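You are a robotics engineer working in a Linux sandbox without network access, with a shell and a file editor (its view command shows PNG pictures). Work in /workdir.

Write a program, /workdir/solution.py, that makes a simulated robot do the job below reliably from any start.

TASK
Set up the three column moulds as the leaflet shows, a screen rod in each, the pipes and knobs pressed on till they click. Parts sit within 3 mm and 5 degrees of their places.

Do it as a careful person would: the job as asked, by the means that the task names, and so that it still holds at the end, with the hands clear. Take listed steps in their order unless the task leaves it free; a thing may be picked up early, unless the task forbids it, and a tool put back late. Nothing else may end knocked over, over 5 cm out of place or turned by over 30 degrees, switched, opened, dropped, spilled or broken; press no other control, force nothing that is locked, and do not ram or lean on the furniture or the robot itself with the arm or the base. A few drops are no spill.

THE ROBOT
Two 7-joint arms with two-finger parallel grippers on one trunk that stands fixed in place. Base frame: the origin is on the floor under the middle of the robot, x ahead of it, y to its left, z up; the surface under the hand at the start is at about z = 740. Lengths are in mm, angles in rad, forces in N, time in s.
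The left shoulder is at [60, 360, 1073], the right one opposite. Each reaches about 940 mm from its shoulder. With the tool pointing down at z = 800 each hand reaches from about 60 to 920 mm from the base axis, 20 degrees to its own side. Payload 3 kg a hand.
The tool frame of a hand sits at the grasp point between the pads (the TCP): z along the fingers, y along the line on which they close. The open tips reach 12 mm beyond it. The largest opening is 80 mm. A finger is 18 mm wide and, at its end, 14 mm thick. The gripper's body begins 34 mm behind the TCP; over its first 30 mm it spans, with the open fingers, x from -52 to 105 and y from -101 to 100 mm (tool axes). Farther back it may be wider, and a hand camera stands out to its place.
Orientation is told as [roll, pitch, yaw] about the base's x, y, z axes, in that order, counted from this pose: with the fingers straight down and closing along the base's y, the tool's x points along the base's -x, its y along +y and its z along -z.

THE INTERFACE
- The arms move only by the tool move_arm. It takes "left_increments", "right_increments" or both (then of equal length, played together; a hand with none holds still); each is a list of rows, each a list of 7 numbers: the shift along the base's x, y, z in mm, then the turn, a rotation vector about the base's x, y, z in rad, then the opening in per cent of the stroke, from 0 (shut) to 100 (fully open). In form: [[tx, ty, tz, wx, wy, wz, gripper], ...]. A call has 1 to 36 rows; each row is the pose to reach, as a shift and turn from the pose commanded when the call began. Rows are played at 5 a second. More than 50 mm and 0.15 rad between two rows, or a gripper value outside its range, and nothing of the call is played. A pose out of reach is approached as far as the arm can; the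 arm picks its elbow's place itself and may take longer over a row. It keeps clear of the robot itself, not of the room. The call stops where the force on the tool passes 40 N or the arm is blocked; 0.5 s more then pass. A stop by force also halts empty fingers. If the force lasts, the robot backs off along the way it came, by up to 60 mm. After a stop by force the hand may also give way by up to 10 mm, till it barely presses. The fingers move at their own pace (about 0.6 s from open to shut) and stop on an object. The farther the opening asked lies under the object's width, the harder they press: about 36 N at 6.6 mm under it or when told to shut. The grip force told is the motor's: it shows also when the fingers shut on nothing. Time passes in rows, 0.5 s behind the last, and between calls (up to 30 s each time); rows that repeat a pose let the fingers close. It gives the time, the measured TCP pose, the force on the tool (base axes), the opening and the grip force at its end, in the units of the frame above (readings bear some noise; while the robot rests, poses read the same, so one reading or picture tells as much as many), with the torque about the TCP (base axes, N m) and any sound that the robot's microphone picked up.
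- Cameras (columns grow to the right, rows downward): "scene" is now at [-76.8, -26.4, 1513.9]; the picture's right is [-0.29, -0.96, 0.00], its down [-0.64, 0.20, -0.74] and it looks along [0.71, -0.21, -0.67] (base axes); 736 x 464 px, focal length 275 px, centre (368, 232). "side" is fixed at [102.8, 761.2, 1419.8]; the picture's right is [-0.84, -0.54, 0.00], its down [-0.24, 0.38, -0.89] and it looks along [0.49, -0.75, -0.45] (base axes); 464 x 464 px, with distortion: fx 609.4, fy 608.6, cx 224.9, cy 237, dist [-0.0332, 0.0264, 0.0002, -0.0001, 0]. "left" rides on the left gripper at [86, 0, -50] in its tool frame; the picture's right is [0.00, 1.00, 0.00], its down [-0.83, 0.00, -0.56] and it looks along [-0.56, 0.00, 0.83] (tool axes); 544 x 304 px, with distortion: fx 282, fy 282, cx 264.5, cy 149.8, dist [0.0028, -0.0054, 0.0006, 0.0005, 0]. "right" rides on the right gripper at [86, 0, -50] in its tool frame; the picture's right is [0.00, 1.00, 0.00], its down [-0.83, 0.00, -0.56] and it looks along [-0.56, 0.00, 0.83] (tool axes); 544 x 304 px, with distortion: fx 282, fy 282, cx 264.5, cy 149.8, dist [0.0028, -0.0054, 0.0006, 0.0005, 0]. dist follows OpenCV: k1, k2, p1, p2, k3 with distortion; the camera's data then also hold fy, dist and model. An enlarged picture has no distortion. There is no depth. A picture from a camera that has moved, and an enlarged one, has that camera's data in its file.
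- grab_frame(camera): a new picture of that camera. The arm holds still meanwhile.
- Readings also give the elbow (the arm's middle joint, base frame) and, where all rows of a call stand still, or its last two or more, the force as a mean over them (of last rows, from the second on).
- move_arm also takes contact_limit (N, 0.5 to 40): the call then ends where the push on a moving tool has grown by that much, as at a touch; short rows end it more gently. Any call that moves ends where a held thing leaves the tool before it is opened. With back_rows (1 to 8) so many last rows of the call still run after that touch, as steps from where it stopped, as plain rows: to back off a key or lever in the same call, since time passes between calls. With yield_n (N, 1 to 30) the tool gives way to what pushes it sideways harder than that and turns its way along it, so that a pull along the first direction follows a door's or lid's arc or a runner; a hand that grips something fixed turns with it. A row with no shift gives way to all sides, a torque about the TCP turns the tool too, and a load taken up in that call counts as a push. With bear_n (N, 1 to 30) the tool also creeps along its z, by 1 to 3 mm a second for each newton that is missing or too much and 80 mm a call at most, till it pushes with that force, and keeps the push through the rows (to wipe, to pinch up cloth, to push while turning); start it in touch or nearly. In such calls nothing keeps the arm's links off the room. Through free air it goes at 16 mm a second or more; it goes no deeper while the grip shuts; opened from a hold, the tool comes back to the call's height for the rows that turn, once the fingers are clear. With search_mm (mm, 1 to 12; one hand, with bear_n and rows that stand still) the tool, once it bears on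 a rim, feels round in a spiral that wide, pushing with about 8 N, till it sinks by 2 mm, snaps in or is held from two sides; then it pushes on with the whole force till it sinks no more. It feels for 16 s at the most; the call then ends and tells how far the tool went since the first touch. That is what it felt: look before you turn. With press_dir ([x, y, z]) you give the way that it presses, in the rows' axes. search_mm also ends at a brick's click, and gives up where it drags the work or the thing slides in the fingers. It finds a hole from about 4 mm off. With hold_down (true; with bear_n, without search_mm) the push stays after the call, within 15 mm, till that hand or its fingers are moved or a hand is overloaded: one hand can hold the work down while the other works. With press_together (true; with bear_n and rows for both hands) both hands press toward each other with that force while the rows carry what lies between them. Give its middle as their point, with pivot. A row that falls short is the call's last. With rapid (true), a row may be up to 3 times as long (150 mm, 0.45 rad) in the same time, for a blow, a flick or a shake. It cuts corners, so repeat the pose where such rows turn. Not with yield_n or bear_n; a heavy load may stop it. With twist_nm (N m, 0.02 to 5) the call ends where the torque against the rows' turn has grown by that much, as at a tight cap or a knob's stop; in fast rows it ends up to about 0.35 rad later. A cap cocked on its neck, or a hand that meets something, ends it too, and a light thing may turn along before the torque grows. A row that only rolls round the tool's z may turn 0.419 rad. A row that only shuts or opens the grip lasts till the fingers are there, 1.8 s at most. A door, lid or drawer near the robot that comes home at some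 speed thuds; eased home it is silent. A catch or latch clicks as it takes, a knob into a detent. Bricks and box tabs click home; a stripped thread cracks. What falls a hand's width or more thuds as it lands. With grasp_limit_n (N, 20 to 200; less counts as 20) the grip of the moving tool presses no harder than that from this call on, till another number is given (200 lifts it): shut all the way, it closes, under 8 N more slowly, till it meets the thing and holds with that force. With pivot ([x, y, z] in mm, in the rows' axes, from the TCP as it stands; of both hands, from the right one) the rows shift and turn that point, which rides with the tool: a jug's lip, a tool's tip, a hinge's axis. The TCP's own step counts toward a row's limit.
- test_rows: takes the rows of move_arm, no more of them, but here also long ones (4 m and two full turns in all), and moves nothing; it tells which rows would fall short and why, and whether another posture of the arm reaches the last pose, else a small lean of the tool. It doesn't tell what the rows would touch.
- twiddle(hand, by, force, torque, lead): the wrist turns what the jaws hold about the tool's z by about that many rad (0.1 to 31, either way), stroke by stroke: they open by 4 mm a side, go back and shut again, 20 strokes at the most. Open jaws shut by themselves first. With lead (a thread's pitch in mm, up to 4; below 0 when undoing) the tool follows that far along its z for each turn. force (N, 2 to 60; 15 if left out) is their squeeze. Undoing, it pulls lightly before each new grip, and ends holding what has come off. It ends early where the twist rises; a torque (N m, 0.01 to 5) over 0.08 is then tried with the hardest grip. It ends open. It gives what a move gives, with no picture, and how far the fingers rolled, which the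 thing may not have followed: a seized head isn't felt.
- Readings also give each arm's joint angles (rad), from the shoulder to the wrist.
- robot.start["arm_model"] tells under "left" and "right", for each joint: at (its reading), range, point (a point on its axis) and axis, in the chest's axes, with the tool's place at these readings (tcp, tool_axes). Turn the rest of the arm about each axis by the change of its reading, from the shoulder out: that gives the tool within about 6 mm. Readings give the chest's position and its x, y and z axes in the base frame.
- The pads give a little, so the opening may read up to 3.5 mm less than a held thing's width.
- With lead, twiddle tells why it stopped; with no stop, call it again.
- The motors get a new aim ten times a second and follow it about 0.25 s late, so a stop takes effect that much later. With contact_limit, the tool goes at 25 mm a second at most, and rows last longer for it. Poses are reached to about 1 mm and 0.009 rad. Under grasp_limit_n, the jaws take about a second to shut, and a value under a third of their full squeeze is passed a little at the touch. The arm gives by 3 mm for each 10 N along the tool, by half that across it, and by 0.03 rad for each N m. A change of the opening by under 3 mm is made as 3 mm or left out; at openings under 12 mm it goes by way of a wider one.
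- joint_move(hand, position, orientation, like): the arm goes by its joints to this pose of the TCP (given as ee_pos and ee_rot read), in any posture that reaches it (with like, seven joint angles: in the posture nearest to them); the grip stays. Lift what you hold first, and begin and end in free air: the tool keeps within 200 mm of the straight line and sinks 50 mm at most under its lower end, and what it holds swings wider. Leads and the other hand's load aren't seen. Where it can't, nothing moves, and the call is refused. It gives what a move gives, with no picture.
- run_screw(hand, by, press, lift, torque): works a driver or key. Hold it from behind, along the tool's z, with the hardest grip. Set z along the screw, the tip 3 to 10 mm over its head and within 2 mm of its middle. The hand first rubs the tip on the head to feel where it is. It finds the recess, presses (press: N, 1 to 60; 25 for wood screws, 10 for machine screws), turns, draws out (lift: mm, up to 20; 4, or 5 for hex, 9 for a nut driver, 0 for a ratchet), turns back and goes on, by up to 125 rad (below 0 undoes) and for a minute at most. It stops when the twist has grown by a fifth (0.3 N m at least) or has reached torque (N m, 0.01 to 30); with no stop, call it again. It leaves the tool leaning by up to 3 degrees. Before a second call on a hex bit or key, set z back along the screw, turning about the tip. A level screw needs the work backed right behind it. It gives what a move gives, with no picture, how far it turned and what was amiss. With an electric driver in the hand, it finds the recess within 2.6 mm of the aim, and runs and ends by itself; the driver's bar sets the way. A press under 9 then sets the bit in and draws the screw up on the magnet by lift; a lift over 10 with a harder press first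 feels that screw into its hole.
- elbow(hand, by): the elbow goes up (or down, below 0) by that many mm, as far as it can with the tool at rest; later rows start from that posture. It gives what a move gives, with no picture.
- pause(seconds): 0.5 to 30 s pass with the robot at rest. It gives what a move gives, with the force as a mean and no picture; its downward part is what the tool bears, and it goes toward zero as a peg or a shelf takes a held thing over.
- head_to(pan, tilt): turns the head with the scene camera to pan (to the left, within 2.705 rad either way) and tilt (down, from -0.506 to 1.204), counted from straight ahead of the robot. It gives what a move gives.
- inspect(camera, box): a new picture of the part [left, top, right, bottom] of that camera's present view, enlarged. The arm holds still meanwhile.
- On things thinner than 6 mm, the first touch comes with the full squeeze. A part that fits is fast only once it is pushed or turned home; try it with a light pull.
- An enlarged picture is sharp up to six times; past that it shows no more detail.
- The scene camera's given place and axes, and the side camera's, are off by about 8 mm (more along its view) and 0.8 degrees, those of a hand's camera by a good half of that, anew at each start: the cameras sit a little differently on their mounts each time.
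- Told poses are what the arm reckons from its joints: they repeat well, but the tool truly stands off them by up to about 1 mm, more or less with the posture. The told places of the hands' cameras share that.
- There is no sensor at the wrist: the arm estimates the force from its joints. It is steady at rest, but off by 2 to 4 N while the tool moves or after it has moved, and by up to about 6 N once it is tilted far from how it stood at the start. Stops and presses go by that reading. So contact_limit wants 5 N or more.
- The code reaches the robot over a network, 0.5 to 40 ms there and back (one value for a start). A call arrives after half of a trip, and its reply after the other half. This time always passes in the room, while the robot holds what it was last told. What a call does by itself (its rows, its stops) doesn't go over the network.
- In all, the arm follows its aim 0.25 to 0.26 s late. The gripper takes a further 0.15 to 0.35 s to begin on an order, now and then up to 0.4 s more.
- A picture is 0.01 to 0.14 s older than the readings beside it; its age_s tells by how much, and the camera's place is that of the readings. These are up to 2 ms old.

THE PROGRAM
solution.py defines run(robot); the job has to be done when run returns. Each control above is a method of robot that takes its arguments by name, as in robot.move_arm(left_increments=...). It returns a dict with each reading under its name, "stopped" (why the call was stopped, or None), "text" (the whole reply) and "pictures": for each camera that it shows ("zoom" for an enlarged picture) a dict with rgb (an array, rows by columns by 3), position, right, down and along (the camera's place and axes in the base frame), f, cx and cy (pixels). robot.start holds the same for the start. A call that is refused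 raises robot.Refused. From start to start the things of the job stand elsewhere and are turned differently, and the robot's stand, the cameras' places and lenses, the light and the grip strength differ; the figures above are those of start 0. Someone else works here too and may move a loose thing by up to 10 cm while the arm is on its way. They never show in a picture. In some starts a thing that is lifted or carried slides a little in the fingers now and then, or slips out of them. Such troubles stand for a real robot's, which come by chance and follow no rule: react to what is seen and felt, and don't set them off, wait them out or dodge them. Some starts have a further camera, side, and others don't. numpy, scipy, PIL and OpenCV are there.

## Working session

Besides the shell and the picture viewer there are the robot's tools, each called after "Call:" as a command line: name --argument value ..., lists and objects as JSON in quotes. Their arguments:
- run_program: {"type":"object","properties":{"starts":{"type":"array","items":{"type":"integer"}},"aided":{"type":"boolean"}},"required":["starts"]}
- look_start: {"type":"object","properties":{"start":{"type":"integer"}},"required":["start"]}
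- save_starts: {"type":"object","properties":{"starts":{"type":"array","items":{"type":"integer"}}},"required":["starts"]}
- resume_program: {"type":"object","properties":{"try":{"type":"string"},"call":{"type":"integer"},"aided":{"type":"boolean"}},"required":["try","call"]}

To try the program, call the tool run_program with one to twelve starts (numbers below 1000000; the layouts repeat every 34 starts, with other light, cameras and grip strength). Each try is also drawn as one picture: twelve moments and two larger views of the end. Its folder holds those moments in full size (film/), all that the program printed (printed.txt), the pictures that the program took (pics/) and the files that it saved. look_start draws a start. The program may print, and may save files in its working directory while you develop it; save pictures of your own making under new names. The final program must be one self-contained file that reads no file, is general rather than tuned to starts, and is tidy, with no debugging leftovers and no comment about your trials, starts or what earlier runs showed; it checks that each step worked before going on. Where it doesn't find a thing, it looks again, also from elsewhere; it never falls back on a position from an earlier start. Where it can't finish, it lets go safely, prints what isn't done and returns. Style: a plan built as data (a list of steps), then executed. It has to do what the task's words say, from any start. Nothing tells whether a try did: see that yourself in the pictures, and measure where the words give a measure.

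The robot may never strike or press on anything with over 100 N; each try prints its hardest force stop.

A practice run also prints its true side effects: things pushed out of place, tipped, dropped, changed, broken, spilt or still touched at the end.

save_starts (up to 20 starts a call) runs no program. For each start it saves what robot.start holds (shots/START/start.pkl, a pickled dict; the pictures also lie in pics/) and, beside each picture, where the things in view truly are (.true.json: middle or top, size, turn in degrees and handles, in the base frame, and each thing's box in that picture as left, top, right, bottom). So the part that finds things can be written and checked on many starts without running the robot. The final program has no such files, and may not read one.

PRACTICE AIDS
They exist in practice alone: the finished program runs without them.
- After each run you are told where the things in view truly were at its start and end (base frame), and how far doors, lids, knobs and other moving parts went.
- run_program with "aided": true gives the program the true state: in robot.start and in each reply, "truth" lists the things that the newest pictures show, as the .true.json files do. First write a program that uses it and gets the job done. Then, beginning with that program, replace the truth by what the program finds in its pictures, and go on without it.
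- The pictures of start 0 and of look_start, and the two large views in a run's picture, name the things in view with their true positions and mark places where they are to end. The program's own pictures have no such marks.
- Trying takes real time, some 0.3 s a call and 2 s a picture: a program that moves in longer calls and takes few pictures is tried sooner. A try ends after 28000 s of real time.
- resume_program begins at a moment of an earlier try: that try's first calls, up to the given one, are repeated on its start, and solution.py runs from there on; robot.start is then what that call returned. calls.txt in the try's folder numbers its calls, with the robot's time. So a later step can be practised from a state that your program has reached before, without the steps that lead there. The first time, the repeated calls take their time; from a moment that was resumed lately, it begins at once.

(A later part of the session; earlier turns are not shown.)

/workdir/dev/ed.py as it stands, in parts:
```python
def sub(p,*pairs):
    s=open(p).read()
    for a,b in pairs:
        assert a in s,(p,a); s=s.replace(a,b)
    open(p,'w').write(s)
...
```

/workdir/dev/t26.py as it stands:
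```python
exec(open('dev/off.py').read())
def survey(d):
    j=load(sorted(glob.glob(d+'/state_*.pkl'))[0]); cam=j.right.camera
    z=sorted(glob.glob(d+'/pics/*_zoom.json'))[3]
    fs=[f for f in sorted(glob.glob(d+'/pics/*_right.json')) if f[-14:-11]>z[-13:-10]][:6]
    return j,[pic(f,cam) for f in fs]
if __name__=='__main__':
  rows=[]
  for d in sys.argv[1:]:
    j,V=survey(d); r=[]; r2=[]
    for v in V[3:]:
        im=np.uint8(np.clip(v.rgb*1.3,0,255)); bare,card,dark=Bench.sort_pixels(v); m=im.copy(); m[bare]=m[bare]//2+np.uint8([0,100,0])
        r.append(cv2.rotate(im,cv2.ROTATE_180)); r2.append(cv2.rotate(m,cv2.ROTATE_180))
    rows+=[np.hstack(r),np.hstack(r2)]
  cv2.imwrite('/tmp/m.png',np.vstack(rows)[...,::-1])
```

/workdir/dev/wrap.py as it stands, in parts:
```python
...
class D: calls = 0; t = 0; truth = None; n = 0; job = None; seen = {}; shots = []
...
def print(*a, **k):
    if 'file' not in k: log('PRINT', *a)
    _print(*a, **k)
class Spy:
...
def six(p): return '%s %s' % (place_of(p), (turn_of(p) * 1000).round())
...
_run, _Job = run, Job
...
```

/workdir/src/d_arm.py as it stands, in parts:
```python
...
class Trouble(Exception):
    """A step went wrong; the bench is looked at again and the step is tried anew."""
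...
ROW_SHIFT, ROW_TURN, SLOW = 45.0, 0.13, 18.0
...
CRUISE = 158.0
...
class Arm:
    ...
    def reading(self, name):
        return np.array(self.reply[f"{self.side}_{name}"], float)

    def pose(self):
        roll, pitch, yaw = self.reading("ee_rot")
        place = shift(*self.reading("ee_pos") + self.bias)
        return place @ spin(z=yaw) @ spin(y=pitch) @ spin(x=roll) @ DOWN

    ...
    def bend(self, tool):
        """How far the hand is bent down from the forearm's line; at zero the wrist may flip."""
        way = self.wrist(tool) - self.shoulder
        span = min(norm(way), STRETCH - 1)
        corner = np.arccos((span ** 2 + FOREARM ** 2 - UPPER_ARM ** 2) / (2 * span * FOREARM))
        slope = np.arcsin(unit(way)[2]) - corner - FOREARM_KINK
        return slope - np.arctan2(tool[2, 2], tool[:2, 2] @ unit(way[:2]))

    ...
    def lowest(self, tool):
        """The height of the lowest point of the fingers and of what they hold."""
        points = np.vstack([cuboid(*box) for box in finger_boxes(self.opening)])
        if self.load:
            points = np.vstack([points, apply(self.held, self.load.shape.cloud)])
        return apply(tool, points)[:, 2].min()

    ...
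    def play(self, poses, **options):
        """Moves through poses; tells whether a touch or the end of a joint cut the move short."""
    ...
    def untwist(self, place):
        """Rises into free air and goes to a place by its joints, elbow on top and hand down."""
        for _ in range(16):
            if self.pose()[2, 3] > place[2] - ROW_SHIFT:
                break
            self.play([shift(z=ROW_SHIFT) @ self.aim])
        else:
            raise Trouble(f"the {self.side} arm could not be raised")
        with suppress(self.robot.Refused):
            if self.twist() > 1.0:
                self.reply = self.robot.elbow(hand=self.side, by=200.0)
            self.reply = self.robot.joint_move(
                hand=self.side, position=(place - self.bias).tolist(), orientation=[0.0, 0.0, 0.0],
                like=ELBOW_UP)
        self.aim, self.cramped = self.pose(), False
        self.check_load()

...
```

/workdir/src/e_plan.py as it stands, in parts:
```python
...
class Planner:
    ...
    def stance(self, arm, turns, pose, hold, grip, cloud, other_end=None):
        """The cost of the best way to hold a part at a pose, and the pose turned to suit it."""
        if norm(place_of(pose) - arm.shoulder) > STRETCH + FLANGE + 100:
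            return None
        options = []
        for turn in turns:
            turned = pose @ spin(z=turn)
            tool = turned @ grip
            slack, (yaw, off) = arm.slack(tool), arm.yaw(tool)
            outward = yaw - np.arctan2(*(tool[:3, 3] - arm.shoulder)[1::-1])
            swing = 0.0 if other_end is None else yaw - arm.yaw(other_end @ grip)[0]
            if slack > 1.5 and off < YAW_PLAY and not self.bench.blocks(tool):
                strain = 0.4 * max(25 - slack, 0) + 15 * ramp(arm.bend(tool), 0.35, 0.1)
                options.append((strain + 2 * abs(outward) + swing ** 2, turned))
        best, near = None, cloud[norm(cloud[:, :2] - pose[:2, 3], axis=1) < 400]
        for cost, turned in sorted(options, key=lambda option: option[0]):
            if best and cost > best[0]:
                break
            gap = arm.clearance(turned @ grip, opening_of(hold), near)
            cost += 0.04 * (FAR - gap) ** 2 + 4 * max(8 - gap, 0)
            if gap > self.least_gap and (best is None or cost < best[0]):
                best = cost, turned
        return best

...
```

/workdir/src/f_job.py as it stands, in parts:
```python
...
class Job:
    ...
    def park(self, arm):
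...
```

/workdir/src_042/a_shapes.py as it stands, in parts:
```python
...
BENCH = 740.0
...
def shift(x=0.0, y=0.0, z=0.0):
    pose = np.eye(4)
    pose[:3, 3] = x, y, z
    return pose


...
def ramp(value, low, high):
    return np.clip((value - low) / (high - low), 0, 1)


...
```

```bash
cd /workdir; cat src/a_shapes.py src/c_bench.py; cat build.py; cat dev/wrap.py
```

```text
"""Sets up the three column moulds: bungs, pipes, yoke, screen rods, lids and knobs.

Lengths are in mm and poses are 4 x 4 matrices in the robot's base frame. The parts are found
by fitting their outlines to pictures from the hand cameras, which are first calibrated on the
fixed base plate. Each part is looked at again between the fingers and over its place.
"""
from collections import Counter, namedtuple
from contextlib import suppress
from itertools import islice, product, takewhile

import cv2
import numpy as np
from numpy.linalg import inv, norm
from scipy import ndimage
from scipy.spatial import ConvexHull, cKDTree
from scipy.spatial.transform import Rotation

BENCH = 740.0


# ---------------------------------------------------------------- geometry

def shift(x=0.0, y=0.0, z=0.0):
    pose = np.eye(4)
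    pose[:3, 3] = x, y, z
    return pose


def spin(x=0.0, y=0.0, z=0.0):
    pose = np.eye(4)
    pose[:3, :3] = Rotation.from_rotvec([x, y, z]).as_matrix()
    return pose


def turn_of(pose):
    return Rotation.from_matrix(pose[:3, :3]).as_rotvec()


def place_of(pose):
    return pose[:3, 3].copy()


def distance(first, second):
    return norm(first[:2, 3] - second[:2, 3])


def tilt_of(pose):
    return np.arccos(np.clip(pose[2, 2], -1, 1))


def heading_of(pose):
    return np.arctan2(-pose[0, 1], pose[1, 1])


def apply(pose, points):
    return np.asarray(points) @ pose[:3, :3].T + pose[:3, 3]


def ramp(value, low, high):
    return np.clip((value - low) / (high - low), 0, 1)


def wrap(angle, period=2 * np.pi):
    return (angle + period / 2) % period - period / 2


DOWN = np.diag([-1.0, 1.0, -1.0, 1.0])


def tool_pose(x, y, z, yaw=0.0, lean=0.0):
    """The tool pointing down, leant about the line on which the fingers close."""
    return shift(x, y, z) @ spin(z=yaw) @ spin(y=lean) @ DOWN


def circle(radius, z, x=0.0, y=0.0):
    angle = np.linspace(0, 2 * np.pi, 64, endpoint=False)
    return np.c_[x + radius * np.cos(angle), y + radius * np.sin(angle), np.full(64, float(z))]


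def lathe(profile, x=0.0, y=0.0):
    return np.vstack([circle(radius, z, x, y) for radius, z in profile])


def cuboid(xs, ys, zs):
    return np.array(list(product(xs, ys, zs)), float)


def skin(corners, step=5.0):
    """Points spread over the surface of a convex piece."""
    planes = np.unique(ConvexHull(corners).equations.round(3), axis=0)
    axes = [np.linspace(a, b, int((b - a) / step) + 2)
            for a, b in zip(corners.min(0), corners.max(0))]
    grid = cuboid(*axes)
    heights = grid @ planes[:, :3].T + planes[:, 3]
    height = heights.max(1)
    onto = grid - height[:, None] * planes[heights.argmax(1), :3]
    return onto[abs(height) < step / 2]


def resample(loop, step):
    closed = np.vstack([loop, loop[:1]])
    along = np.r_[0, np.cumsum(norm(np.diff(closed, axis=0), axis=1))]
    marks = np.linspace(0, along[-1], max(12, int(along[-1] / step)), endpoint=False)
    return np.column_stack([np.interp(marks, along, column) for column in closed.T])


# ---------------------------------------------------------------- the parts

# Colours, told by log red/green (a), log blue/green (b) and log brightness (v), all counted
# from the colour of the bench.
TINTS = {
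    "orange": lambda a, b, v: ramp(a, 0.35, 0.6) * ramp(b, -0.1, -0.3),
    "ochre": lambda a, b, v: ramp(a, 0.15, 0.3) * ramp(a, 0.7, 0.55) * ramp(b, -0.25, -0.45),
    "pink": lambda a, b, v: ramp(a, 0.2, 0.45) * ramp(b, -0.15, 0.0),
    "blue": lambda a, b, v: ramp(b - a, 0.15, 1.0) - 0.4 * ramp(b - a, 0.1, -0.3),
    "green": lambda a, b, v: ramp(a + b, -0.15, -0.35) * ramp(a, 0.02, -0.08),
    "black": lambda a, b, v: ramp(v, -0.1, -1.8),
    "pale": lambda a, b, v: ramp(a - b, 0.07, 0.17) * ramp(a - b, 0.65, 0.45)
    * ramp(a, 0.0, 0.05) * ramp(v, -0.25, 0.45),
    "bright": lambda a, b, v: 2.5 * v,
}

# A way to hold a part: the width between the pads, the gap left on each side before closing,
# the least height of the finger tips above the part's foot, the place along the part, the turn
# of the hand, how far the fingers stay short of the middle, and whether the part can be set in
# its place when held so.
Hold = namedtuple("Hold", "width gap low y yaw short final", defaults=(0.0, 0.0, 0.0, True))
ROUND = tuple(np.radians(np.arange(0, 360, 7.5)))


class Shape:
    """A part as convex pieces, with bores through it and rims that show on its faces.

    When it has fallen over it comes to rest in one of its `lies` (degrees from upright), and is
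    taken by one of its `waists`. Let go within `sway` degrees of upright, it rights itself.
    """

    def __init__(self, name, tint, pieces, level, metal=(), bores=(), rims=(), holds=(),
                 turns=ROUND, lies=(), waists=(), sway=0):
        self.name, self.tint, self.level, self.body, self.metal = name, tint, level, pieces, metal
        self.pieces = [(piece, tint) for piece in pieces] + [(piece, None) for piece in metal]
        self.bores, self.rims, self.holds, self.turns = bores, rims, holds, turns
        self.lies, self.waists, self.sway = np.radians(lies), waists, np.radians(sway)
        self.round = turns is ROUND
        self.corners = np.vstack([*pieces, *metal])
        self.cloud = np.vstack([skin(piece) for piece, _ in self.pieces])
        self.height = self.corners[:, 2].max()

    def lie(self, tilt):
        """The pose in which the part touches the ground at a tilt, its middle over the origin."""
        pose = spin(y=tilt) @ shift(z=-self.height / 2)
        return shift(z=-apply(pose, self.corners)[:, 2].min()) @ pose


def bore(radius, low, high, y=0.0):
    return circle(radius, low, y=y), circle(radius, high, y=y)


# A rim is a circle, the side of it that is brighter (1 inside, -1 outside), and the way it faces.
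PITCH, POST, PLATE = 80.0, 128.0, 18.0
SOCKETS = (PITCH, 0.0, -PITCH)
BASE = Shape(
    "base", "green", [cuboid((-37.85, 37.85), (-144.8, 144.8), (0.6, PLATE))], PLATE,
    metal=[lathe(profile, y=y) for y in (POST, -POST)
           for profile in ([(8, PLATE), (8, 90)], [(4, 90), (4, 104), (2, 107.2)])],
    rims=[(circle(15.5, PLATE, y=y), -1, 1) for y in SOCKETS]
    + [(circle(3.75, PLATE + 1.7, x, y), 1, 1) for x in (28, -28) for y in (135, -135)],
    turns=(0, np.pi))
BUNG = Shape(
    "bung", "orange",
    [lathe([(13, 0), (15, 2), (15, 10)]), lathe([(27, 10), (28, 11), (28, 21), (27, 22)]),
     lathe([(22, 22), (22, 30), (19.5, 34)])], 19,
    holds=[Hold(44, 9, 24), Hold(56, 9, 13), Hold(44, 9, 24, short=2, final=False),
           Hold(56, 9, 10, short=8, final=False)],
    lies=(36, 90, 123, 180), waists=[Hold(56, 9, 6)], sway=50)
PIPE = Shape(
    "pipe", "pale", [lathe([(24.7, 0), (25, 0.3), (25, 109.7), (24.7, 110)])], 110,
    bores=[bore(22.3, 0, 110)], rims=[(circle(22.3, 110), -1, 1), (circle(22.3, 0), -1, -1)],
    holds=[Hold(50, 9, 84)], lies=(90,), waists=[Hold(50, 9, 80)], sway=8)
YOKE = Shape(
    "yoke", "ochre",
    [cuboid((-11.8, 11.8), ys, (0, 10))
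     for ys in ((-140.7, -108), (-52, -28), (28, 52), (108, 140.7))]
    + [lathe([(32.1, 0), (33, 0.9), (33, 9.1), (32.1, 10)], y=y) for y in SOCKETS], 8,
    bores=[bore(26, 0.9, 9.1, y) for y in SOCKETS] + [bore(5.2, 0, 10, y) for y in (POST, -POST)],
    holds=[Hold(66, 7, 2.5, yaw=np.pi / 2)]
    + [Hold(31, 9, 2.5, PITCH / 2, yaw, final=False) for yaw in (0, np.pi)],
    turns=(0, np.pi))
ROD = Shape(
    "rod", "pink", [lathe([(21.5, 0), (21.5, 4)])], 3,
    metal=[lathe([(3, 4), (3, 139), (1.5, 142)])], holds=[Hold(6, 12, 106)],
    lies=(97.8,), waists=[Hold(6, 8, low) for low in (68, 35, 95)], sway=6)
LID = Shape(
    "lid", "blue",
    [lathe([(19.8, 0), (21.8, 2.8), (21.8, 8)]), lathe([(27, 8), (28, 9), (28, 19), (27, 20)])], 15,
    rims=[(circle(3.7, 20), -1, 1)], holds=[Hold(56, 9, 11)],
    lies=(90, 180), waists=[Hold(56, 9, 3)], sway=50)
KNOB = Shape(
    "knob", "black",
    [lathe([(11.2, 0), (11.5, 0.5), (11.5, 13), (10.4, 17.5), (7.3, 20.5), (2.6, 22)])], 11,
    holds=[Hold(23, 9, 3)], lies=(90,), waists=[Hold(23, 9, 0)], sway=25)
KIT = {PIPE: 3, ROD: 3, YOKE: 1, BUNG: 3, LID: 3, KNOB: 3}


class Thing:
    def __init__(self, shape, pose):
        self.shape, self.pose = shape, pose
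        self.seated = shape is BASE

    def cloud(self):
        return apply(self.pose, self.shape.cloud)

    def middle(self):
        return apply(self.pose, (0, 0, self.shape.height / 2))

    def fallen(self):
        return self.shape.round and tilt_of(self.pose) > 0.45


def finger_boxes(opening):
    return [((-x, x), tuple(sorted((side * opening / 2, side * (opening / 2 + thick)))), zs)
            for side in (1, -1) for x, thick, zs in ((9, 15, (-6, 12)), (10.5, 28, (-34, -6)))]


# ---------------------------------------------------------------- the bench

RESTING, LEANING = (5, 5, 0, 0, 0, 0.08), (5, 5, 8, 0.2, 0.2, 0.1)
CLUTTER_HEIGHT = 72.0
SHEET_SLOPE = 1.8


class Bench:
    """Where the base and the parts are, and what else stands on the bench."""

    def __init__(self, base):
        self.base, self.things = base, [base]
        self.front, self.back = np.full(len(YS), XS[0]), np.full(len(YS), XS[-1])
        self.clutter, self.blocked = np.zeros((0, 3)), []
        self.sightings = np.zeros((3, 2, len(XS), len(YS)), bool)

    def loose(self, shape=None):
        return [thing for thing in self.things
                if not thing.seated and shape in (None, thing.shape)]

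    def missing(self, shape):
        return KIT[shape] - sum(thing.shape is shape for thing in self.things)

    def cloud(self, without=()):
        return np.vstack([self.clutter]
                         + [thing.cloud() for thing in self.things if thing not in without])

    def holds(self, points, margin=0.0):
        """Whether points lie over the open part of the bench."""
        column = np.clip(np.int32((points[..., 1] - YS[0]) / CELL), 0, len(YS) - 1)
        x = points[..., 0]
        return (x > self.front[column] + margin) & (x < self.back[column] - margin)

    def blocks(self, tool):
        """Whether a tool's pose is much like one that a hand has failed to get to."""
        return any(norm(place_of(off)) < 12 and norm(turn_of(off)) < 0.3
                   for off in (inv(pose) @ tool for pose in self.blocked))

    def right_end(self):
        return YS[np.argmax(self.back > XS[0])] - 2 * CELL

    def find_edges(self, views):
        """Finds how far the bare bench reaches to the front and to the back."""
        parts = cKDTree(self.cloud()[:, :2])
        bare = parts.query(CELLS[..., :2], distance_upper_bound=8)[0] < 8
        for view in views:
            image, valid = view.from_above(self.sort_pixels(view)[0], BENCH)
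            bare |= valid & (image > 0.5)
        labels, _ = ndimage.label(ndimage.binary_opening(bare, np.ones((3, 3))))
        bare = labels == np.bincount(labels[labels > 0]).argmax()
        back = ndimage.grey_closing(np.where(bare, XS[:, None], XS[0]).max(0), 45)
        self.back = ndimage.grey_opening(back, 25)
        front = np.where(bare, XS[:, None], XS[-1]).min(0)
        self.front = ndimage.grey_opening(front, 45)

    @staticmethod
    def sort_pixels(view):
        """Masks of bare bench, of brown card, which lies flat, and of what is too dark to tell."""
        rgb = cv2.GaussianBlur(view.rgb, (0, 0), 1.2)
        a, b, v = view.colours(rgb)
        bare = (a - b < 0.1 + 0.3 * np.clip(v, 0, 0.3)) & (a - b > -0.4) & (abs(a + b) < 0.2)
        return bare & (rgb[..., 0] < 238), (a - b > 0.5) & (v > 0), v < -1.0

    def map_clutter(self, views):
        """Makes a cloud of all that is no part: boxes, card, and the sheets that lean behind."""
        seen, bare, card = self.sightings
        for view in views:
            *kinds, dark = self.sort_pixels(view)
            layers = np.dstack([(view.cover(self.things) == 0) & ~dark, *kinds])
            for k, height in enumerate((0, CLUTTER_HEIGHT)):
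                image, valid = view.from_above(layers, BENCH + height)
                valid &= image[..., 0] > 0.9
                seen[k] |= valid
                bare[k] |= valid & (image[..., 1] > 0.5)
                card[k] |= valid & (image[..., 2] > 0.5)
        within, patch = self.holds(CELLS, 4), np.ones((9, 9))
        solid = seen & ~bare & ~card
        feet = ndimage.binary_opening(solid[0] & within, patch)
        boxes = ndimage.binary_opening(solid[1], patch) & within
        boxes &= ndimage.maximum_filter(feet, (23, 9), origin=(-9, 0))
        labels, count = ndimage.label(boxes)
        cells = [np.argwhere(labels == label + 1)[:, ::-1] for label in range(count)]
        boxes = blot(boxes.shape, [some[hull_of(some)] for some in cells if len(some) > 400], ())
        heights = np.clip((XS[:, None] - self.back) * SHEET_SLOPE, 0, 304)
        heights[:, self.back <= XS[0]] = 304
        heights[:, seen[0].mean(0) < 0.1] = 0
        heights = np.maximum(heights, 2.0 * ndimage.binary_opening(card[0] & ~bare[0], patch))
        heights = np.maximum(heights, CLUTTER_HEIGHT * boxes)
        tops = ndimage.maximum_filter(heights, 3)[::4, ::4, None]
        lows = ndimage.minimum_filter(tops, 3)
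        levels = np.arange(0, 300, 8.0)
        i, j, k = np.nonzero((tops > 0) & (levels <= tops) & (levels > lows - 8))
        outline = np.argwhere(boxes > ndimage.binary_erosion(boxes))[::2]
        sides = [(XS[row], YS[column], BENCH + level) for row, column in outline
                 for level in levels[levels <= CLUTTER_HEIGHT]]
        self.clutter = np.vstack([np.c_[XS[4 * i], YS[4 * j], BENCH + levels[k]], *sides])

    def locate(self, views, thing, instead=None):
        """Fits a thing that rests on the bench to the views, and tells how well it matches."""
        others = [other for other in self.things if other is not instead]
        fit(views, [thing], others, RESTING, (6, 4, 2.5, 1.5, 1))
        return max((view.match(thing, others) for view in views), key=lambda match: match.merit)

    def confirm(self, views, things):
        """Looks for things where they were, and forgets those that are plainly gone."""
        for thing in things:
            near = [view for view in views if view.match(thing, self.things).seen > 0.3]
            if not near:
                continue
            trial = Thing(thing.shape, thing.pose)
            match = self.locate(near, trial, thing)
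            if match.share > 0.55:
                thing.pose = trial.pose
            elif match.seen > 0.55 and match.share < 0.4:
                self.things.remove(thing)

    def search(self, views, least):
        """Looks for the parts whose places are not known; shadows pass most easily for knobs."""
        for shape in filter(self.missing, KIT):
            trials, enough = [], 0.8 if shape is KNOB else least
            for view in views:
                for pose in candidates(view, shape, self.things, self.holds(CELLS, -10)):
                    trial = Thing(shape, pose)
                    trials.append((self.locate([view], trial), trial))
            for match, trial in sorted(trials, key=lambda pair: -pair[0].merit):
                if (self.missing(shape) and match.share > 0.72 and match.merit > enough
                        and self.has_room(trial)):
                    self.locate(views, trial)
                    self.things.append(trial)

    def guesses(self, view, shape, level=BENCH):
        pixels = np.moveaxis(np.indices(view.size)[::-1], 0, -1)
        return guesses(view, shape, level, self.things, self.holds(view.ground(pixels, level)))

    def suspects(self, view, shape):
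        """What may be a missing part, standing or fallen, the likeliest first."""
        poses = candidates(view, shape, self.things, self.holds(CELLS, -10))
        trials = [Thing(shape, pose) for pose in poses + self.guesses(view, shape)]
        rated = [(self.locate([view], trial), trial) for trial in trials]
        found = []
        for match, trial in sorted(rated, key=lambda pair: -pair[0].merit):
            if (match.share > 0.55 and match.merit > 0.3 and self.has_room(trial)
                    and all(norm(trial.middle() - other.middle()) > 20 + shape.height
                            for other in found)):
                found.append(trial)
        return found

    def rate(self, views, thing):
        """The share of a thing's outline that several views show where it is put."""
        matches = [view.match(thing, self.things, metal) for view in views
                   for metal in {False, bool(thing.shape.metal)}]
        return sum(match.merit for match in matches) / (sum(match.seen for match in matches) + 0.1)

    def identify(self, views, suspects):
        """Tells from close views how a part lies, and adds it if it is there.

        The suspects are the poses that it is thought to have, on the bench or over a seat.
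        """
        shape, middle = suspects[0].shape, suspects[0].middle()
        raised = suspects[0].cloud()[:, 2].min() > BENCH + 6
        trials = [Thing(shape, pose) for view in views
                  for pose in self.guesses(view, shape, BENCH + PLATE * raised)]
        trials = suspects + [trial for trial in trials
                             if norm((trial.middle() - middle)[:2]) < 30 + shape.height]
        for spread in (RESTING, LEANING):
            for trial in trials:
                fit(views, [trial], self.things, spread, (9, 6, 4, 2.5, 1.5, 1, 0.7))
            trials = sorted(trials, key=lambda trial: 0.03 * trial.fallen()
                            - self.rate(views, trial))[:10]
            share = self.rate(views, trials[0])
            if share > 0.8 and not raised:
                break
        if (share > 0.7) if raised else (share > 0.62 and self.has_room(trials[0])):
            self.things.append(trials[0])

    def has_room(self, thing):
        """Whether a thing could be where it seems to be, without sharing space with another."""
        solid = self.cloud()
        gaps = cKDTree(solid[solid[:, 2] > BENCH + 3]).query(thing.cloud())[0]
        over = self.clutter[self.clutter[:, 2] > BENCH + 3, :2] - thing.middle()[:2]
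        return (gaps < 3).mean() < 0.06 and not (norm(over, axis=1) < 6).any()

"""build.py final | dev [steps=N] [state=FILE] [verbose=1] [keep=1] [extra=FILE]"""
import sys,glob,base64,zlib,re
o=dict(a.split('=') for a in sys.argv[2:])
s=''.join(open(f).read().strip('\n')+'\n\n\n' for f in sorted(glob.glob('src/[a-y]_*.py'))).rstrip('\n')+'\n'
if sys.argv[1]=='dev':
    st=base64.b64encode(zlib.compress(open(o['state'],'rb').read())).decode() if 'state' in o else None
    c0=int(re.findall(r'state_(\d+)',o['state'])[0]) if st else 0
    s+='\nSTEPS=%s; VERBOSE=%s; KEEP=%s; CALL0=%d; STATE=%r\n'%(o.get('steps'),o.get('verbose',0),o.get('keep',0),c0,st)+open('dev/wrap.py').read()
    if 'extra' in o: s+=open(o['extra']).read()
open('solution.py','w').write(s); compile(s,'solution.py','exec'); print(len(s.split('\n')),'lines')


# ================================================================ development wrapper
import pickle, time, base64, zlib, traceback
np.set_printoptions(precision=2, suppress=True, linewidth=200)
SH = {s.name: s for s in [*KIT, BASE]}
class D: calls = 0; t = 0; truth = None; n = 0; job = None; seen = {}; shots = []
def log(*a):
    with open('log.txt', 'a') as h: print('%4d %5.0f' % (D.calls, D.t), *a, file=h)
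_print = print
def print(*a, **k):
    if 'file' not in k: log('PRINT', *a)
    _print(*a, **k)
class Spy:
    def __init__(s, robot): s.r = robot; s.start = robot.start; s.Refused = robot.Refused
    def __getattr__(s, name):
        def call(**k):
            r = getattr(s.r, name)(**k); D.calls += 1; D.t = r.get('t', D.t)
            if r.get('truth'): D.truth = r['truth']
            x = [l for l in r['text'].split('\n') if l.startswith(('heard', 'stops'))]
            x = [l for l in x if l.startswith('heard')]
            if name == 'move_arm': x += ['SHORT ' + l for l in r['text'].split('\n') if 'out of reach' in l]
            if (r.get('stopped') and 'by as much' not in r['stopped']) or x: log('      !', (r.get('stopped') or '')[:400], x, *([r['text'][:1200]] if 'its limit' in (r.get('stopped') or '') else []))
            return r
        return call
def draw(v, things, others=None, window=0.6):
    im = np.uint8(v.rgb).copy(); k = 2
    im = cv2.resize(im, None, fx=k, fy=k, interpolation=cv2.INTER_CUBIC)
    for t in things:
        e, _ = v.edges(t, window, v.cover([o for o in (things if others is None else others) if o is not t]))
        if e is None: continue
        for u, w, g in zip(v.project(e.points), e.weights, e.gaps):
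            cv2.circle(im, tuple(np.int32(((u + .5) * k - .5) * 16)), 12, (0, 255, 255) if w > .25 and abs(g) < window else (255, 0, 0), -1, cv2.LINE_AA, 4)
    return cv2.rotate(im, cv2.ROTATE_180)
def save(im, tag): cv2.imwrite('v%04d_%s.jpg' % (D.calls, tag), im[..., ::-1], [cv2.IMWRITE_JPEG_QUALITY, 85])
def tdiff(t):
    c = [x for x in D.truth or [] if x['name'].split()[-1] == t.shape.name]
    if not c: return ''
    mid = apply(t.pose, (0, 0, t.shape.height / 2)); x = min(c, key=lambda x: norm(mid - x['centre']))
    return 'true%s tilt %s d=%s' % (x['centre'], x.get('tilt'), mid - x['centre'])
def patch(cls, name):
    def deco(f):
        old = getattr(cls, name)
        setattr(cls, name, lambda self, *a, **k: f(old, self, *a, **k))
    return deco
def six(p): return '%s %s' % (place_of(p), (turn_of(p) * 1000).round())
def foot(arm): return arm.pose() @ arm.held
class Pk(pickle.Pickler):
    def persistent_id(s, o):
        if isinstance(o, Shape): return o.name
        if isinstance(o, Spy): return 'robot'
        if o is _Job: return 'class _Job'
        if isinstance(o, type) and globals().get(o.__name__) is o and o.__module__ == _Job.__module__: return 'class ' + o.__name__
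def dump(o, f):
    with open(f, 'wb') as h: Pk(h).dump(o)
@patch(Job, 'survey')
def _(old, s):
    t0 = time.process_time(); old(s); b = s.bench
    log('survey cpu %.0f' % (time.process_time() - t0), 'base', six(b.base.pose), 'cam', six(s.right.camera.error), 'missing', [k.name for k in KIT if b.missing(k)])
    log(' '.join('%s%s' % (t.shape.name[0], place_of(t.pose)[:2].round(1)) for t in b.loose()))
@patch(Job, 'calibrate_left')
def _(old, s): old(s); log('left cam', six(s.left.camera.error))
@patch(Job, 'perform')
def _(old, s, step):
    if step in s.placed: return
    keep = [(a.reply, a.wide) for a in s.arms]
    for a in s.arms:
        a.reply = {k: v for k, v in a.reply.items() if k not in ('pictures', 'truth')}; a.wide = dict(a.wide, rgb=np.zeros(a.wide['rgb'].shape, np.uint8))
    dump(s, 'state_%04d.pkl' % D.calls)
    log('== STEP', PLAN.index(step), step.shape.name, step.y); old(s, step)
@patch(Job, 'fetch')
def _(old, s, leg):
    log('fetch', leg.arm.side, leg.thing.shape.name, place_of(leg.source)[:2], 'lean %.2f' % tilt_of(leg.grip @ DOWN), 'hold', leg.hold.width, leg.hold.short, 'final' if leg.final else place_of(leg.goal)[:2], 'cost %.0f' % leg.cost)
    old(s, leg); a = leg.arm
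    log('   held', six(a.held @ leg.grip), 'w', a.reading('gripper_width'), 'grip', a.reading('gripper_force'), 'q', a.reading('joint angles'), 'bend %.2f' % a.bend(a.pose()))
@patch(Job, 'sight')
def _(old, s, leg, things):
    p = leg.thing.pose
    try: return old(s, leg, things)
    finally:
        m = D.view.match(leg.thing, s.bench.things)
        log('   sight', place_of(leg.thing.pose)[:2] - place_of(p)[:2], '%.2f %.2f' % m, tdiff(leg.thing))
        if m.share < .7 or len(things) > 1: save(draw(D.view, s.bench.things, window=1), 'sight')
@patch(Arm, 'look')
def _(old, s, points=None):
    D.view = v = old(s, points)
    if VERBOSE: log('      look q', s.reading('joint angles'))
    if KEEP: dump((np.uint8(v.rgb), {k: x for k, x in v.__dict__.items() if k != 'rgb'}, D.job.bench and D.job.bench.things, s.load, s.held, D.truth), 'view_%04d.pkl' % D.calls)
    return v
@patch(Job, 'study_load')
def _(old, s, arm, view):
    h = arm.held
    try: part = old(s, arm, view)
    except Trouble: save(draw(view, [Thing(arm.load.shape, view.tool @ h)]), 'lost'); raise
    a, b = view.tool @ h, part.pose
    log('   inhand', place_of(b) - place_of(a), (turn_of(b @ inv(a)) * 1000).round(), '%.2f %.2f' % view.match(part, []), tdiff(part))
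    D.part = part; return part
@patch(Job, 'take_aim')
def _(old, s, arm, step, seat):
    g = old(s, arm, step, seat); d = shift(*place_of(g) - place_of(seat))
    G = [Thing(t.shape, d @ t.pose) for t in s.guides(step)]; O = [D.part, *G] + [t for t in s.bench.things if t not in s.guides(step)]
    log('   aim', place_of(d), ['%.2f %.2f' % D.view.match(t, O) for t in G]); D.goal = g
    save(draw(D.view, [D.part, *G], O), 'aim'); return g
def state(a):
    o = 'F %s' % a.reading('force')
    if a.load and getattr(D, 'goal', None) is not None and distance(foot(a), D.goal) < 20: o += ' foot %s tilt %.0f' % (place_of(foot(a)) - place_of(D.goal), 1000 * tilt_of(foot(a)))
    else: o += ' tcp %s' % place_of(a.pose())
    return o + ' w %.1f' % a.reading('gripper_width')
@patch(Job, 'thread')
def _(old, s, arm, *a):
    t0, f0 = arm.reading('ft_torque'), arm.reading('force'); r = old(s, arm, *a)
    log('   thread', r, 'dT', arm.reading('ft_torque') - t0, 'dF', arm.reading('force') - f0, state(arm)); return r
@patch(Job, 'line_up')
def _(old, s, arm, *a): old(s, arm, *a); log('   lined', state(arm))
@patch(Arm, 'lower')
def _(old, s, *a, **k): r = old(s, *a, **k); log('   lower', r, state(s)); return r
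@patch(Arm, 'play')
def _(old, s, poses, **k):
    r = old(s, poses, **k)
    if getattr(D, 'pressing', 0): D.fs.append(round(float(s.reading('force')[2])))
    return r
@patch(Arm, 'press')
def _(old, s, *a, **k):
    D.pressing, D.fs = 1, []; r = old(s, *a, **k); D.pressing = 0; log('   press', D.fs, s.snapped, state(s)); return r
@patch(Arm, 'grips')
def _(old, s, hold):
    r = old(s, hold)
    if not r: log('   NOGRIP', state(s), 'aim', place_of(s.aim), 'q', s.reading('joint angles'))
    return r
_fit = fit
def fit(views, things, *a, **k):
    _fit(views, things, *a, **k); D.fitted = things[0]
@patch(Job, 'check_seat')
def _(old, s, arm, part):
    seat = part.pose; D.fitted = part
    try: old(s, arm, part)
    finally:
        t = D.fitted; O = [o for o in s.bench.things if o is not part]
        log('   seat', place_of(t.pose) - place_of(seat), (turn_of(t.pose @ inv(seat)) * 1000).round(), '%.2f %.2f' % D.view.match(t, O), tdiff(t))
        save(draw(D.view, [t], O), 'seat')
@patch(Arm, 'untwist')
def _(old, s, place):
    q, p = s.reading('joint angles'), s.pose(); old(s, place)
    log('   UNTWIST', s.side, q, '>', s.reading('joint angles'), 'tool moved', place_of(s.pose()) - place_of(p))
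@patch(Planner, 'shut_in')
def _(old, s, *a):
    r = old(s, *a)
    if r: log('   SHUT IN', [(t.shape.name, place_of(t.pose)[:2]) for t in r])
    return r
@patch(Job, 'find_missing')
def _(old, s):
    m = [k.name for k in KIT if s.bench.missing(k)]; n = len(s.placed)
    if m: log('   missing', m, 'focus', place_of(s.focus))
    r = old(s)
    if m: log('   still missing', [k.name for k in KIT if s.bench.missing(k)], 'adopted', len(s.placed) - n)
    for x in D.truth or []:
        if m and x.get('tilt', 0) > 5: log('      tilted', x['name'], x['centre'], x['tilt'])
    return r
@patch(Bench, 'suspects')
def _(old, s, view, shape):
    t0 = time.process_time(); r = old(s, view, shape)
    log('   suspects', shape.name, ['%s %.0f (%.2f %.2f)' % (t.middle(), np.degrees(tilt_of(t.pose)), *view.match(t, s.things)) for t in r], 'cpu %.0f' % (time.process_time() - t0))
    save(draw(view, r + s.things, window=1.2), 'susp'); return r
@patch(Bench, 'identify')
def _(old, s, views, suspects):
    t0 = time.process_time(); n = len(s.things); old(s, views, suspects); ok = len(s.things) > n
    t = s.things[-1] if ok else max(suspects, key=lambda t: s.rate(views, t))
    log('   identify', t.shape.name, ok, t.middle(), 'tilt %.0f head %.0f' % (np.degrees(tilt_of(t.pose)), np.degrees(np.arctan2(t.pose[1, 2], t.pose[0, 2]))), 'rate %.2f' % s.rate(views, t), len(views), tdiff(t), 'cpu %.0f' % (time.process_time() - t0))
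    save(np.hstack([draw(v, [t], s.things)[::2, ::2] for v in views]), 'ident')
@patch(Planner, 'righting')
def _(old, s, part):
    t0 = time.process_time(); leg = old(s, part)
    log('   righting', part.shape.name, '%.0f' % np.degrees(tilt_of(part.pose)), leg and ('%s to tilt %.0f lift %.1f lean %.0f > %.0f' % (leg.thing.shape.name, np.degrees(tilt_of(leg.goal)), apply(leg.goal, leg.thing.shape.corners)[:, 2].min() - BENCH, np.degrees(tilt_of(leg.source @ leg.grip @ DOWN)), np.degrees(tilt_of(leg.goal @ leg.grip @ DOWN)))), 'cpu %.0f' % (time.process_time() - t0))
    return leg
@patch(Job, 'let_go')
def _(old, s, arm, *a):
    part = arm.load; log('   let go', state(arm), 'bend %.2f' % arm.bend(arm.pose()), 'q', arm.reading('joint angles')); old(s, arm, *a)
_run, _Job = run, Job
def run(robot):
    spy = Spy(robot); global Job
    class Up(pickle.Unpickler):
        def persistent_load(s, n): return spy if n == 'robot' else globals()[n[6:]] if n.startswith('class ') else SH[n]
    if STATE:
        import io
        job = Up(io.BytesIO(zlib.decompress(base64.b64decode(STATE)))).load(); D.calls = CALL0
        job.bench.__dict__.setdefault('blocked', []); job.__dict__.setdefault('clicked', set()); job.__dict__.setdefault('rechecked', set()); [a.__dict__.setdefault('cramped', False) for a in job.arms]
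    else: job = _Job(spy)
    D.job = job; Job = lambda r: job
    if STATE: _Job.survey = lambda s: None
    if STEPS is not None:
        f = _Job.perform; _Job.perform = lambda s, st: f(s, st) if PLAN.index(st) < STEPS else None
    t0 = time.time()
    try: _run(spy)
    except Exception: print(traceback.format_exc())
    print('END placed', len(job.placed), 'real %.0f s' % (time.time() - t0), 'cpu %.0f' % time.process_time())
```

```bash
cd /workdir; cat dev/t42.py; cat /tmp/list | tr '\n' ' '; echo; ls runs | tail -30; cat dev/ed.py
```

```text
exec(open('dev/t26.py').read().split("if __name__")[0])
from multiprocessing import Pool
def one(d):
    j,V=survey(d); old=j.bench; b=j.bench=Bench(old.base); b.things=old.things; b.find_edges(V); b.map_clutter(V)
    out=''; t0=time.time(); bends=[]
    for step in PLAN:
        seat=shift(z=step.drop)@j.seat(step)
        for _ in range(6):
            leg=Planner(b,j.arms).next_leg(step.shape,seat)
            if leg is None: out+=' tight'; leg=Planner(b,j.arms,True).next_leg(step.shape,seat)
            if leg is None: return d+out+' NONE '+step.shape.name
            bends+=[leg.arm.bend(p@leg.grip) for p in (leg.source,leg.goal)]
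            gap=leg.arm.clearance(leg.source@leg.grip,opening_of(leg.hold),b.cloud([leg.thing]))
            if gap<6: out+=' (gap %.1f %s)'%(gap,leg.thing.shape.name)
            leg.thing.pose=leg.goal
            if leg.final: leg.thing.seated=True; break
            out+=' '+leg.arm.side[0]+':'+leg.thing.shape.name
        else: return d+out+' LOOP'
    return '%s L%d %.0fs minbend %.2f %s'%(d[5:],int(d.split('start')[1])%34,time.time()-t0,min(bends),out)
if __name__=='__main__':
  with Pool(2) as p: print('\n'.join(p.map(one,sys.argv[1:])))
runs/041_start136 runs/042_start103 runs/027_start70 runs/042_start173 runs/031_start72 runs/027_start73 runs/042_start176 runs/031_start75 runs/041_start110 runs/031_start77 runs/031_start78 runs/044_start249 runs/027_start46 runs/042_start149 runs/027_start82 runs/031_start83 runs/031_start84 runs/031_start85 runs/042_start222 runs/031_start87 runs/041_start227 runs/042_start194 runs/041_start229 runs/041_start26 runs/041_start27 runs/042_start198 runs/042_start165 runs/044_start32 runs/044_start33 
042_start139
042_start147
042_start149
042_start165
042_start173
042_start176
042_start181
042_start194
042_start198
042_start222
043_start246
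043_start249
043_start252
043_start255
043_start258
043_start261
043_start264
043_start265
043_start30
043_start31
043_start32
043_start33
044_start249
044_start32
044_start33
045_start249
046_start249
047_start33
048_start32
049_start32
def sub(p,*pairs):
    s=open(p).read()
    for a,b in pairs:
        assert a in s,(p,a); s=s.replace(a,b)
    open(p,'w').write(s)
def cut(p,a,b,new):
    s=open(p).read(); i=s.index(a); j=s.index(b,i+1) if b else len(s)
    open(p,'w').write(s[:i]+new+s[j:])
```

```bash
cd /workdir; sed -n 55,95p runs/043_start249/calls.txt | cut -c1-260
```

```text
55 91.1 s move_arm
56 91.8 s move_arm
57 93.3 s move_arm
58 95.7 s move_arm
59 95.7 s inspect
60 103.5 s move_arm
61 106.2 s move_arm
62 106.2 s grab_frame
63 108.0 s move_arm
64 108.1 s grab_frame
65 113.1 s move_arm
66 113.1 s grab_frame
67 115.3 s move_arm
68 115.4 s grab_frame
69 116.3 s move_arm
70 118.4 s move_arm
71 120.0 s move_arm
72 125.2 s move_arm
73 125.2 s inspect
74 126.4 s move_arm
75 127.5 s move_arm
76 128.9 s move_arm
77 131.3 s move_arm
78 134.5 s move_arm
79 135.2 s move_arm
80 136.0 s move_arm
81 136.7 s move_arm
82 139.0 s move_arm
83 139.8 s move_arm
84 140.5 s move_arm
85 141.2 s move_arm
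86 143.6 s move_arm
87 144.4 s move_arm
88 145.1 s move_arm
89 145.8 s move_arm
90 148.2 s move_arm
91 148.9 s move_arm
92 149.6 s move_arm
93 152.1 s move_arm
94 152.8 s move_arm
95 155.1 s move_arm
```

```bash
cd /workdir; cp -r src src_050; python - <<'E'
import sys; sys.path.insert(0,'dev')
from ed import sub
sub('src/e_plan.py',("15 * ramp(arm.bend(tool), 0.35, 0.1)","40 * ramp(arm.bend(tool), 0.35, -0.15)"))
E
python build.py final; time python dev/t42.py $(cat /tmp/list)
```

```text
1813 lines
041_start136 L0 29s minbend 0.36  l:bung (gap 4.8 yoke)
042_start103 L1 22s minbend 0.35  r:pipe l:bung r:yoke
027_start70 L2 16s minbend 0.31  (gap 4.1 bung) r:yoke
042_start173 L3 20s minbend 0.35  (gap 5.3 bung) l:bung r:yoke
031_start72 L4 18s minbend 0.35  l:bung r:yoke
027_start73 L5 17s minbend 0.35  r:pipe r:yoke
042_start176 L6 34s minbend 0.30  (gap 3.5 bung) l:bung r:yoke
031_start75 L7 27s minbend 0.36  r:pipe r:yoke
041_start110 L8 17s minbend 0.37  (gap 3.6 bung) r:yoke
031_start77 L9 39s minbend 0.33  l:bung l:bung r:yoke
031_start78 L10 18s minbend 0.23  l:bung r:yoke
044_start249 L11 17s minbend 0.35  l:bung r:yoke
027_start46 L12 19s minbend 0.31  (gap 5.8 bung) r:pipe (gap 5.2 bung) r:yoke
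042_start149 L13 17s minbend 0.35  (gap 3.9 bung) r:yoke
027_start82 L14 16s minbend 0.26  l:bung r:yoke
runs/031_start83 l:bung r:yoke tight NONE knob
031_start84 L16 21s minbend 0.35  r:pipe l:bung r:yoke
031_start85 L17 17s minbend 0.36  l:bung r:yoke
042_start222 L18 11s minbend 0.35  r:yoke
031_start87 L19 19s minbend 0.37  r:pipe l:bung r:yoke
041_start227 L23 35s minbend 0.31  r:pipe l:bung r:yoke
042_start194 L24 17s minbend 0.34  l:bung r:yoke
041_start229 L25 22s minbend 0.34  r:yoke tight (gap 3.1 lid) r:lid
041_start26 L26 31s minbend 0.32  (gap 3.9 bung) r:pipe r:pipe r:yoke
041_start27 L27 13s minbend 0.34  r:yoke
042_start198 L28 15s minbend 0.34  (gap 5.7 bung) l:bung r:yoke
042_start165 L29 17s minbend 0.34  (gap 4.8 bung) l:bung r:yoke
044_start32 L32 16s minbend 0.37  r:pipe r:yoke
044_start33 L33 15s minbend 0.34  r:pipe r:yoke
real	5m6.799s
user	9m53.929s
sys	0m0.759s
```

```bash
cd /workdir; ls runs/044_start249 | head -30; cat runs/045_start249/printed.txt | cut -c1-400 | head -40; ls -t dev | head -20
```

```text
calls.txt
film
film.png
log.txt
pics
printed.txt
solution.py
state_0024.pkl
state_0041.pkl
state_0071.pkl
state_0108.pkl
state_0131.pkl
state_0155.pkl
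state_0178.pkl
state_0209.pkl
state_0224.pkl
state_0240.pkl
state_0255.pkl
state_0272.pkl
state_0289.pkl
state_0306.pkl
state_0327.pkl
state_0348.pkl
v0026_sight.jpg
v0033_aim.jpg
v0041_seat.jpg
v0043_sight.jpg
v0045_sight.jpg
v0047_susp.jpg
v0053_ident.jpg
t: 134.5
left_ee_pos: [576.0, 51.3, 940.9]
left_ee_rot: [0.007, 0.522, -3.129]
left_force: [1.1, 1.8, -2.6]
left_ft_torque: [-0.11, -0.11, -0.08]
left_gripper_width: 62.4
left_gripper_force: 0.0
left_joint angles: [1.234, 0.672, -0.805, 1.642, -2.85, -0.569, 0.454]
left_elbow: [196.1, 151.9, 1285.1]
left hand out of reach, approached as far as the arm can: row 5 (row 5: joint 5, 6 at its end (1 is at the shoulder); short by 12.0 mm and 0.105 rad)
right_ee_pos: [500.3, -480.1, 1079.7]
right_ee_rot: [0.002, 0.0, 0.003]
right_force: [0.4, 0.0, 1.3]
right_ft_torque: [-0.14, 0.09, -0.16]
right_gripper_width: 61.5
right_gripper_force: 0.0
right_joint angles: [-0.347, -0.279, 0.075, 2.353, 0.026, 1.068, -0.291]
right_elbow: [53.9, -350.9, 1399.0]
left joints allow a turn about the tool's z of: [4.014, -1.745]
chest position: [0.0, 0.3, 1073.0]
chest axes: [[1.0, 0.0, 0.0], [0.0, 1.0, -0.0001], [0.0, 0.0001, 1.0]]
head pan, tilt: [-0.264, 0.723]
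t42.py
wrap.py
t41.py
t40.py
t36.py
t34.py
t35.py
t33.py
t32.py
t31.py
t30.py
x_corner.py
t27.py
t26.py
off.py
t25.py
x_drop.py
t24.py
t23.py
t22.py
```

```bash
cd /workdir; cat > dev/x_flip.py <<'E'

def run(robot):
    spy = Spy(robot)
    spy.start = dict(robot.start)
    spy.start['pictures'] = {s: robot.grab_frame(camera=s)['pictures'][s] for s in ('left', 'right')}
    job = _Job(spy); D.job = job
    for a in job.arms: a.opening = float(a.reading('gripper_width'))
    a = job.left
    print('q', a.reading('joint angles'), six(a.pose()))
    for k in range(3):
        try:
            job.park(a); break
        except Trouble as t: print('trouble', t)
    print('q', a.reading('joint angles'), six(a.pose()), a.cramped)
    print(open('log.txt').read())
E
python build.py dev extra=dev/x_flip.py
```

```text
2025 lines
```

Call:
resume_program --try "043_start249" --call 77

```text
start 249: the program ran to its end; ended at 170 s after 53 calls; force stops 0; side effects: none; picture: runs/050_start249/film.png
truly, at the start (base frame, mm): foot bung middle [636.0, 33.0, 757.0], turned -92.0 degrees; flower screen rod middle [612.0, -456.0, 811.0], turned -69.0 degrees; guide lid middle [654.0, -614.0, 750.0], turned -90.0 degrees; foot bung middle [738.0, -11.0, 757.0], turned -93.0 degrees; flower screen rod middle [716.0, -515.0, 811.0], turned -100.0 degrees; guide lid middle [731.0, -635.0, 750.0], turned -94.0 degrees; foot bung middle [869.0, -6.0, 757.0], turned -109.0 degrees; flower screen rod middle [846.0, -482.0, 811.0], turned -109.0 degrees; guide lid middle [817.0, -659.0, 750.0], turned -107.0 degrees; pipe yoke middle [739.0, -312.0, 745.0], turned -80.0 degrees; mould pipe middle [595.0, -133.0, 795.0], turned -1.0 degrees; pull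 knob middle [609.0, -233.0, 751.0], turned -16.0 degrees; mould pipe middle [670.0, -107.0, 795.0], turned 16.0 degrees; pull knob middle [653.0, -240.0, 751.0], turned -1.0 degrees; mould pipe middle [882.0, -104.0, 795.0], turned 3.0 degrees; pull knob middle [645.0, -363.0, 751.0], turned -21.0 degrees
truly, at the end (base frame, mm): foot bung middle [825.0, -230.0, 765.0], turned -104.0 degrees; flower screen rod middle [612.0, -456.0, 811.0], turned -69.0 degrees; guide lid middle [654.0, -614.0, 750.0], turned -90.0 degrees; foot bung middle [825.0, -310.0, 765.0], turned -147.0 degrees; flower screen rod middle [716.0, -515.0, 811.0], turned -100.0 degrees; guide lid middle [731.0, -635.0, 750.0], turned -94.0 degrees; foot bung middle [600.0, -16.0, 757.0], turned -114.0 degrees; flower screen rod middle [846.0, -482.0, 811.0], turned -109.0 degrees; guide lid middle [817.0, -659.0, 750.0], turned -107.0 degrees; pipe yoke middle [739.0, -312.0, 745.0], turned -80.0 degrees; mould pipe middle [595.0, -133.0, 795.0], turned -1.0 degrees; pull knob middle [609.0, -233.0, 751.0], turned -16.0 degrees; mould pipe middle [670.0, -107.0, 795.0], turned 16.0 degrees; pull knob middle [653.0, -240.0, 751.0], turned -1.0 degrees; mould pipe middle [882.0, -104.0, 795.0], turned 3.0 degrees; pull knob middle [645.0, -363.0, 751.0], turned -21.0 degrees
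d 0.0 rad)']
  39   162       !  ['SHORT left hand out of reach, approached as far as the arm can: row 1 (row 1: joint 5, 6 at its end (1 is at the shoulder); short by 44.0 mm and 0.0 rad)']
  40   162       !  ['SHORT left hand out of reach, approached as far as the arm can: row 1 (row 1: joint 5, 6 at its end (1 is at the shoulder); short by 44.0 mm and 0.0 rad)']
  41   163       !  ['SHORT left hand out of reach, approached as far as the arm can: row 1 (row 1: joint 5, 6 at its end (1 is at the shoulder); short by 44.0 mm and 0.0 rad)']
  42   164       !  ['SHORT left hand out of reach, approached as far as the arm can: row 1 (row 1: joint 5, 6 at its end (1 is at the shoulder); short by 44.0 mm and 0.0 rad)']
  43   164       !  ['SHORT left hand out of reach, approached as far as the arm can: row 1 (row 1: joint 5, 6 at its end (1 is at the shoulder); short by 44.0 mm and 0.0 rad)']
  44   165       !  ['SHORT left hand out of reach, approached as far as the arm can: row 1 (row 1: joint 5, 6 at its end (1 is at the shoulder); short by 44.0 mm and 0.0 rad)']
  45   166       !  ['SHORT left hand out of reach, approached as far as the arm can: row 1 (row 1: joint 5, 6 at its end (1 is at the shoulder); short by 44.0 mm and 0.0 rad)']
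  46   167       !  ['SHORT left hand out of reach, approached as far as the arm can: row 1 (row 1: joint 5, 6 at its end (1 is at the shoulder); short by 44.0 mm and 0.0 rad)']
  47   167       !  ['SHORT left hand out of reach, approached as far as the arm can: row 1 (row 1: joint 5, 6 at its end (1 is at the shoulder); short by 44.0 mm and 0.0 rad)']
  48   168       !  ['SHORT left hand out of reach, approached as far as the arm can: row 1 (row 1: joint 5, 6 at its end (1 is at the shoulder); short by 44.0 mm and 0.0 rad)']
  49   169       !  ['SHORT left hand out of reach, approached as far as the arm can: row 1 (row 1: joint 5, 6 at its end (1 is at the shoulder); short by 44.0 mm and 0.0 rad)']
  50   170       !  ['SHORT left hand out of reach, approached as far as the arm can: row 1 (row 1: joint 5, 6 at its end (1 is at the shoulder); short by 44.0 mm and 0.0 rad)']
  51   170       !  ['SHORT left hand out of reach, approached as far as the arm can: row 1 (row 1: joint 5, 6 at its end (1 is at the shoulder); short by 44.0 mm and 0.0 rad)']
  51   170 PRINT trouble the left arm could not be raised
  51   170 PRINT q [ 1.39  0.53 -0.97  1.72 -2.88 -0.57  0.45] [ 567.07   61.83 1011.42] [2961.   42.  895.] True
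```

```bash
cd /workdir; python - <<'E'
import sys; sys.path.insert(0,'dev')
from ed import sub
sub('src/d_arm.py',("""        for _ in range(16):
            if self.pose()[2, 3] > place[2] - ROW_SHIFT:
                break
            self.play([shift(z=ROW_SHIFT) @ self.aim])
        else:
            raise Trouble(f"the {self.side} arm could not be raised")
""","""        for _ in range(8):
            if self.pose()[2, 3] < place[2] - ROW_SHIFT:
                self.play([shift(z=ROW_SHIFT) @ self.aim])
        if self.lowest(self.pose()) < BENCH + CRUISE:
            raise Trouble(f"the {self.side} arm could not be raised")
"""))
E
sed -i "s/print(open('log.txt').read())/print(''.join(l[:170]+'\\\\n' for l in open('log.txt').read().split('\\\\n')))/" dev/x_flip.py; tail -2 dev/x_flip.py; python build.py dev extra=dev/x_flip.py
```

```text
    print('q', a.reading('joint angles'), six(a.pose()), a.cramped)
    print(''.join(l[:170]+'\n' for l in open('log.txt').read().split('\n')))
2024 lines
```

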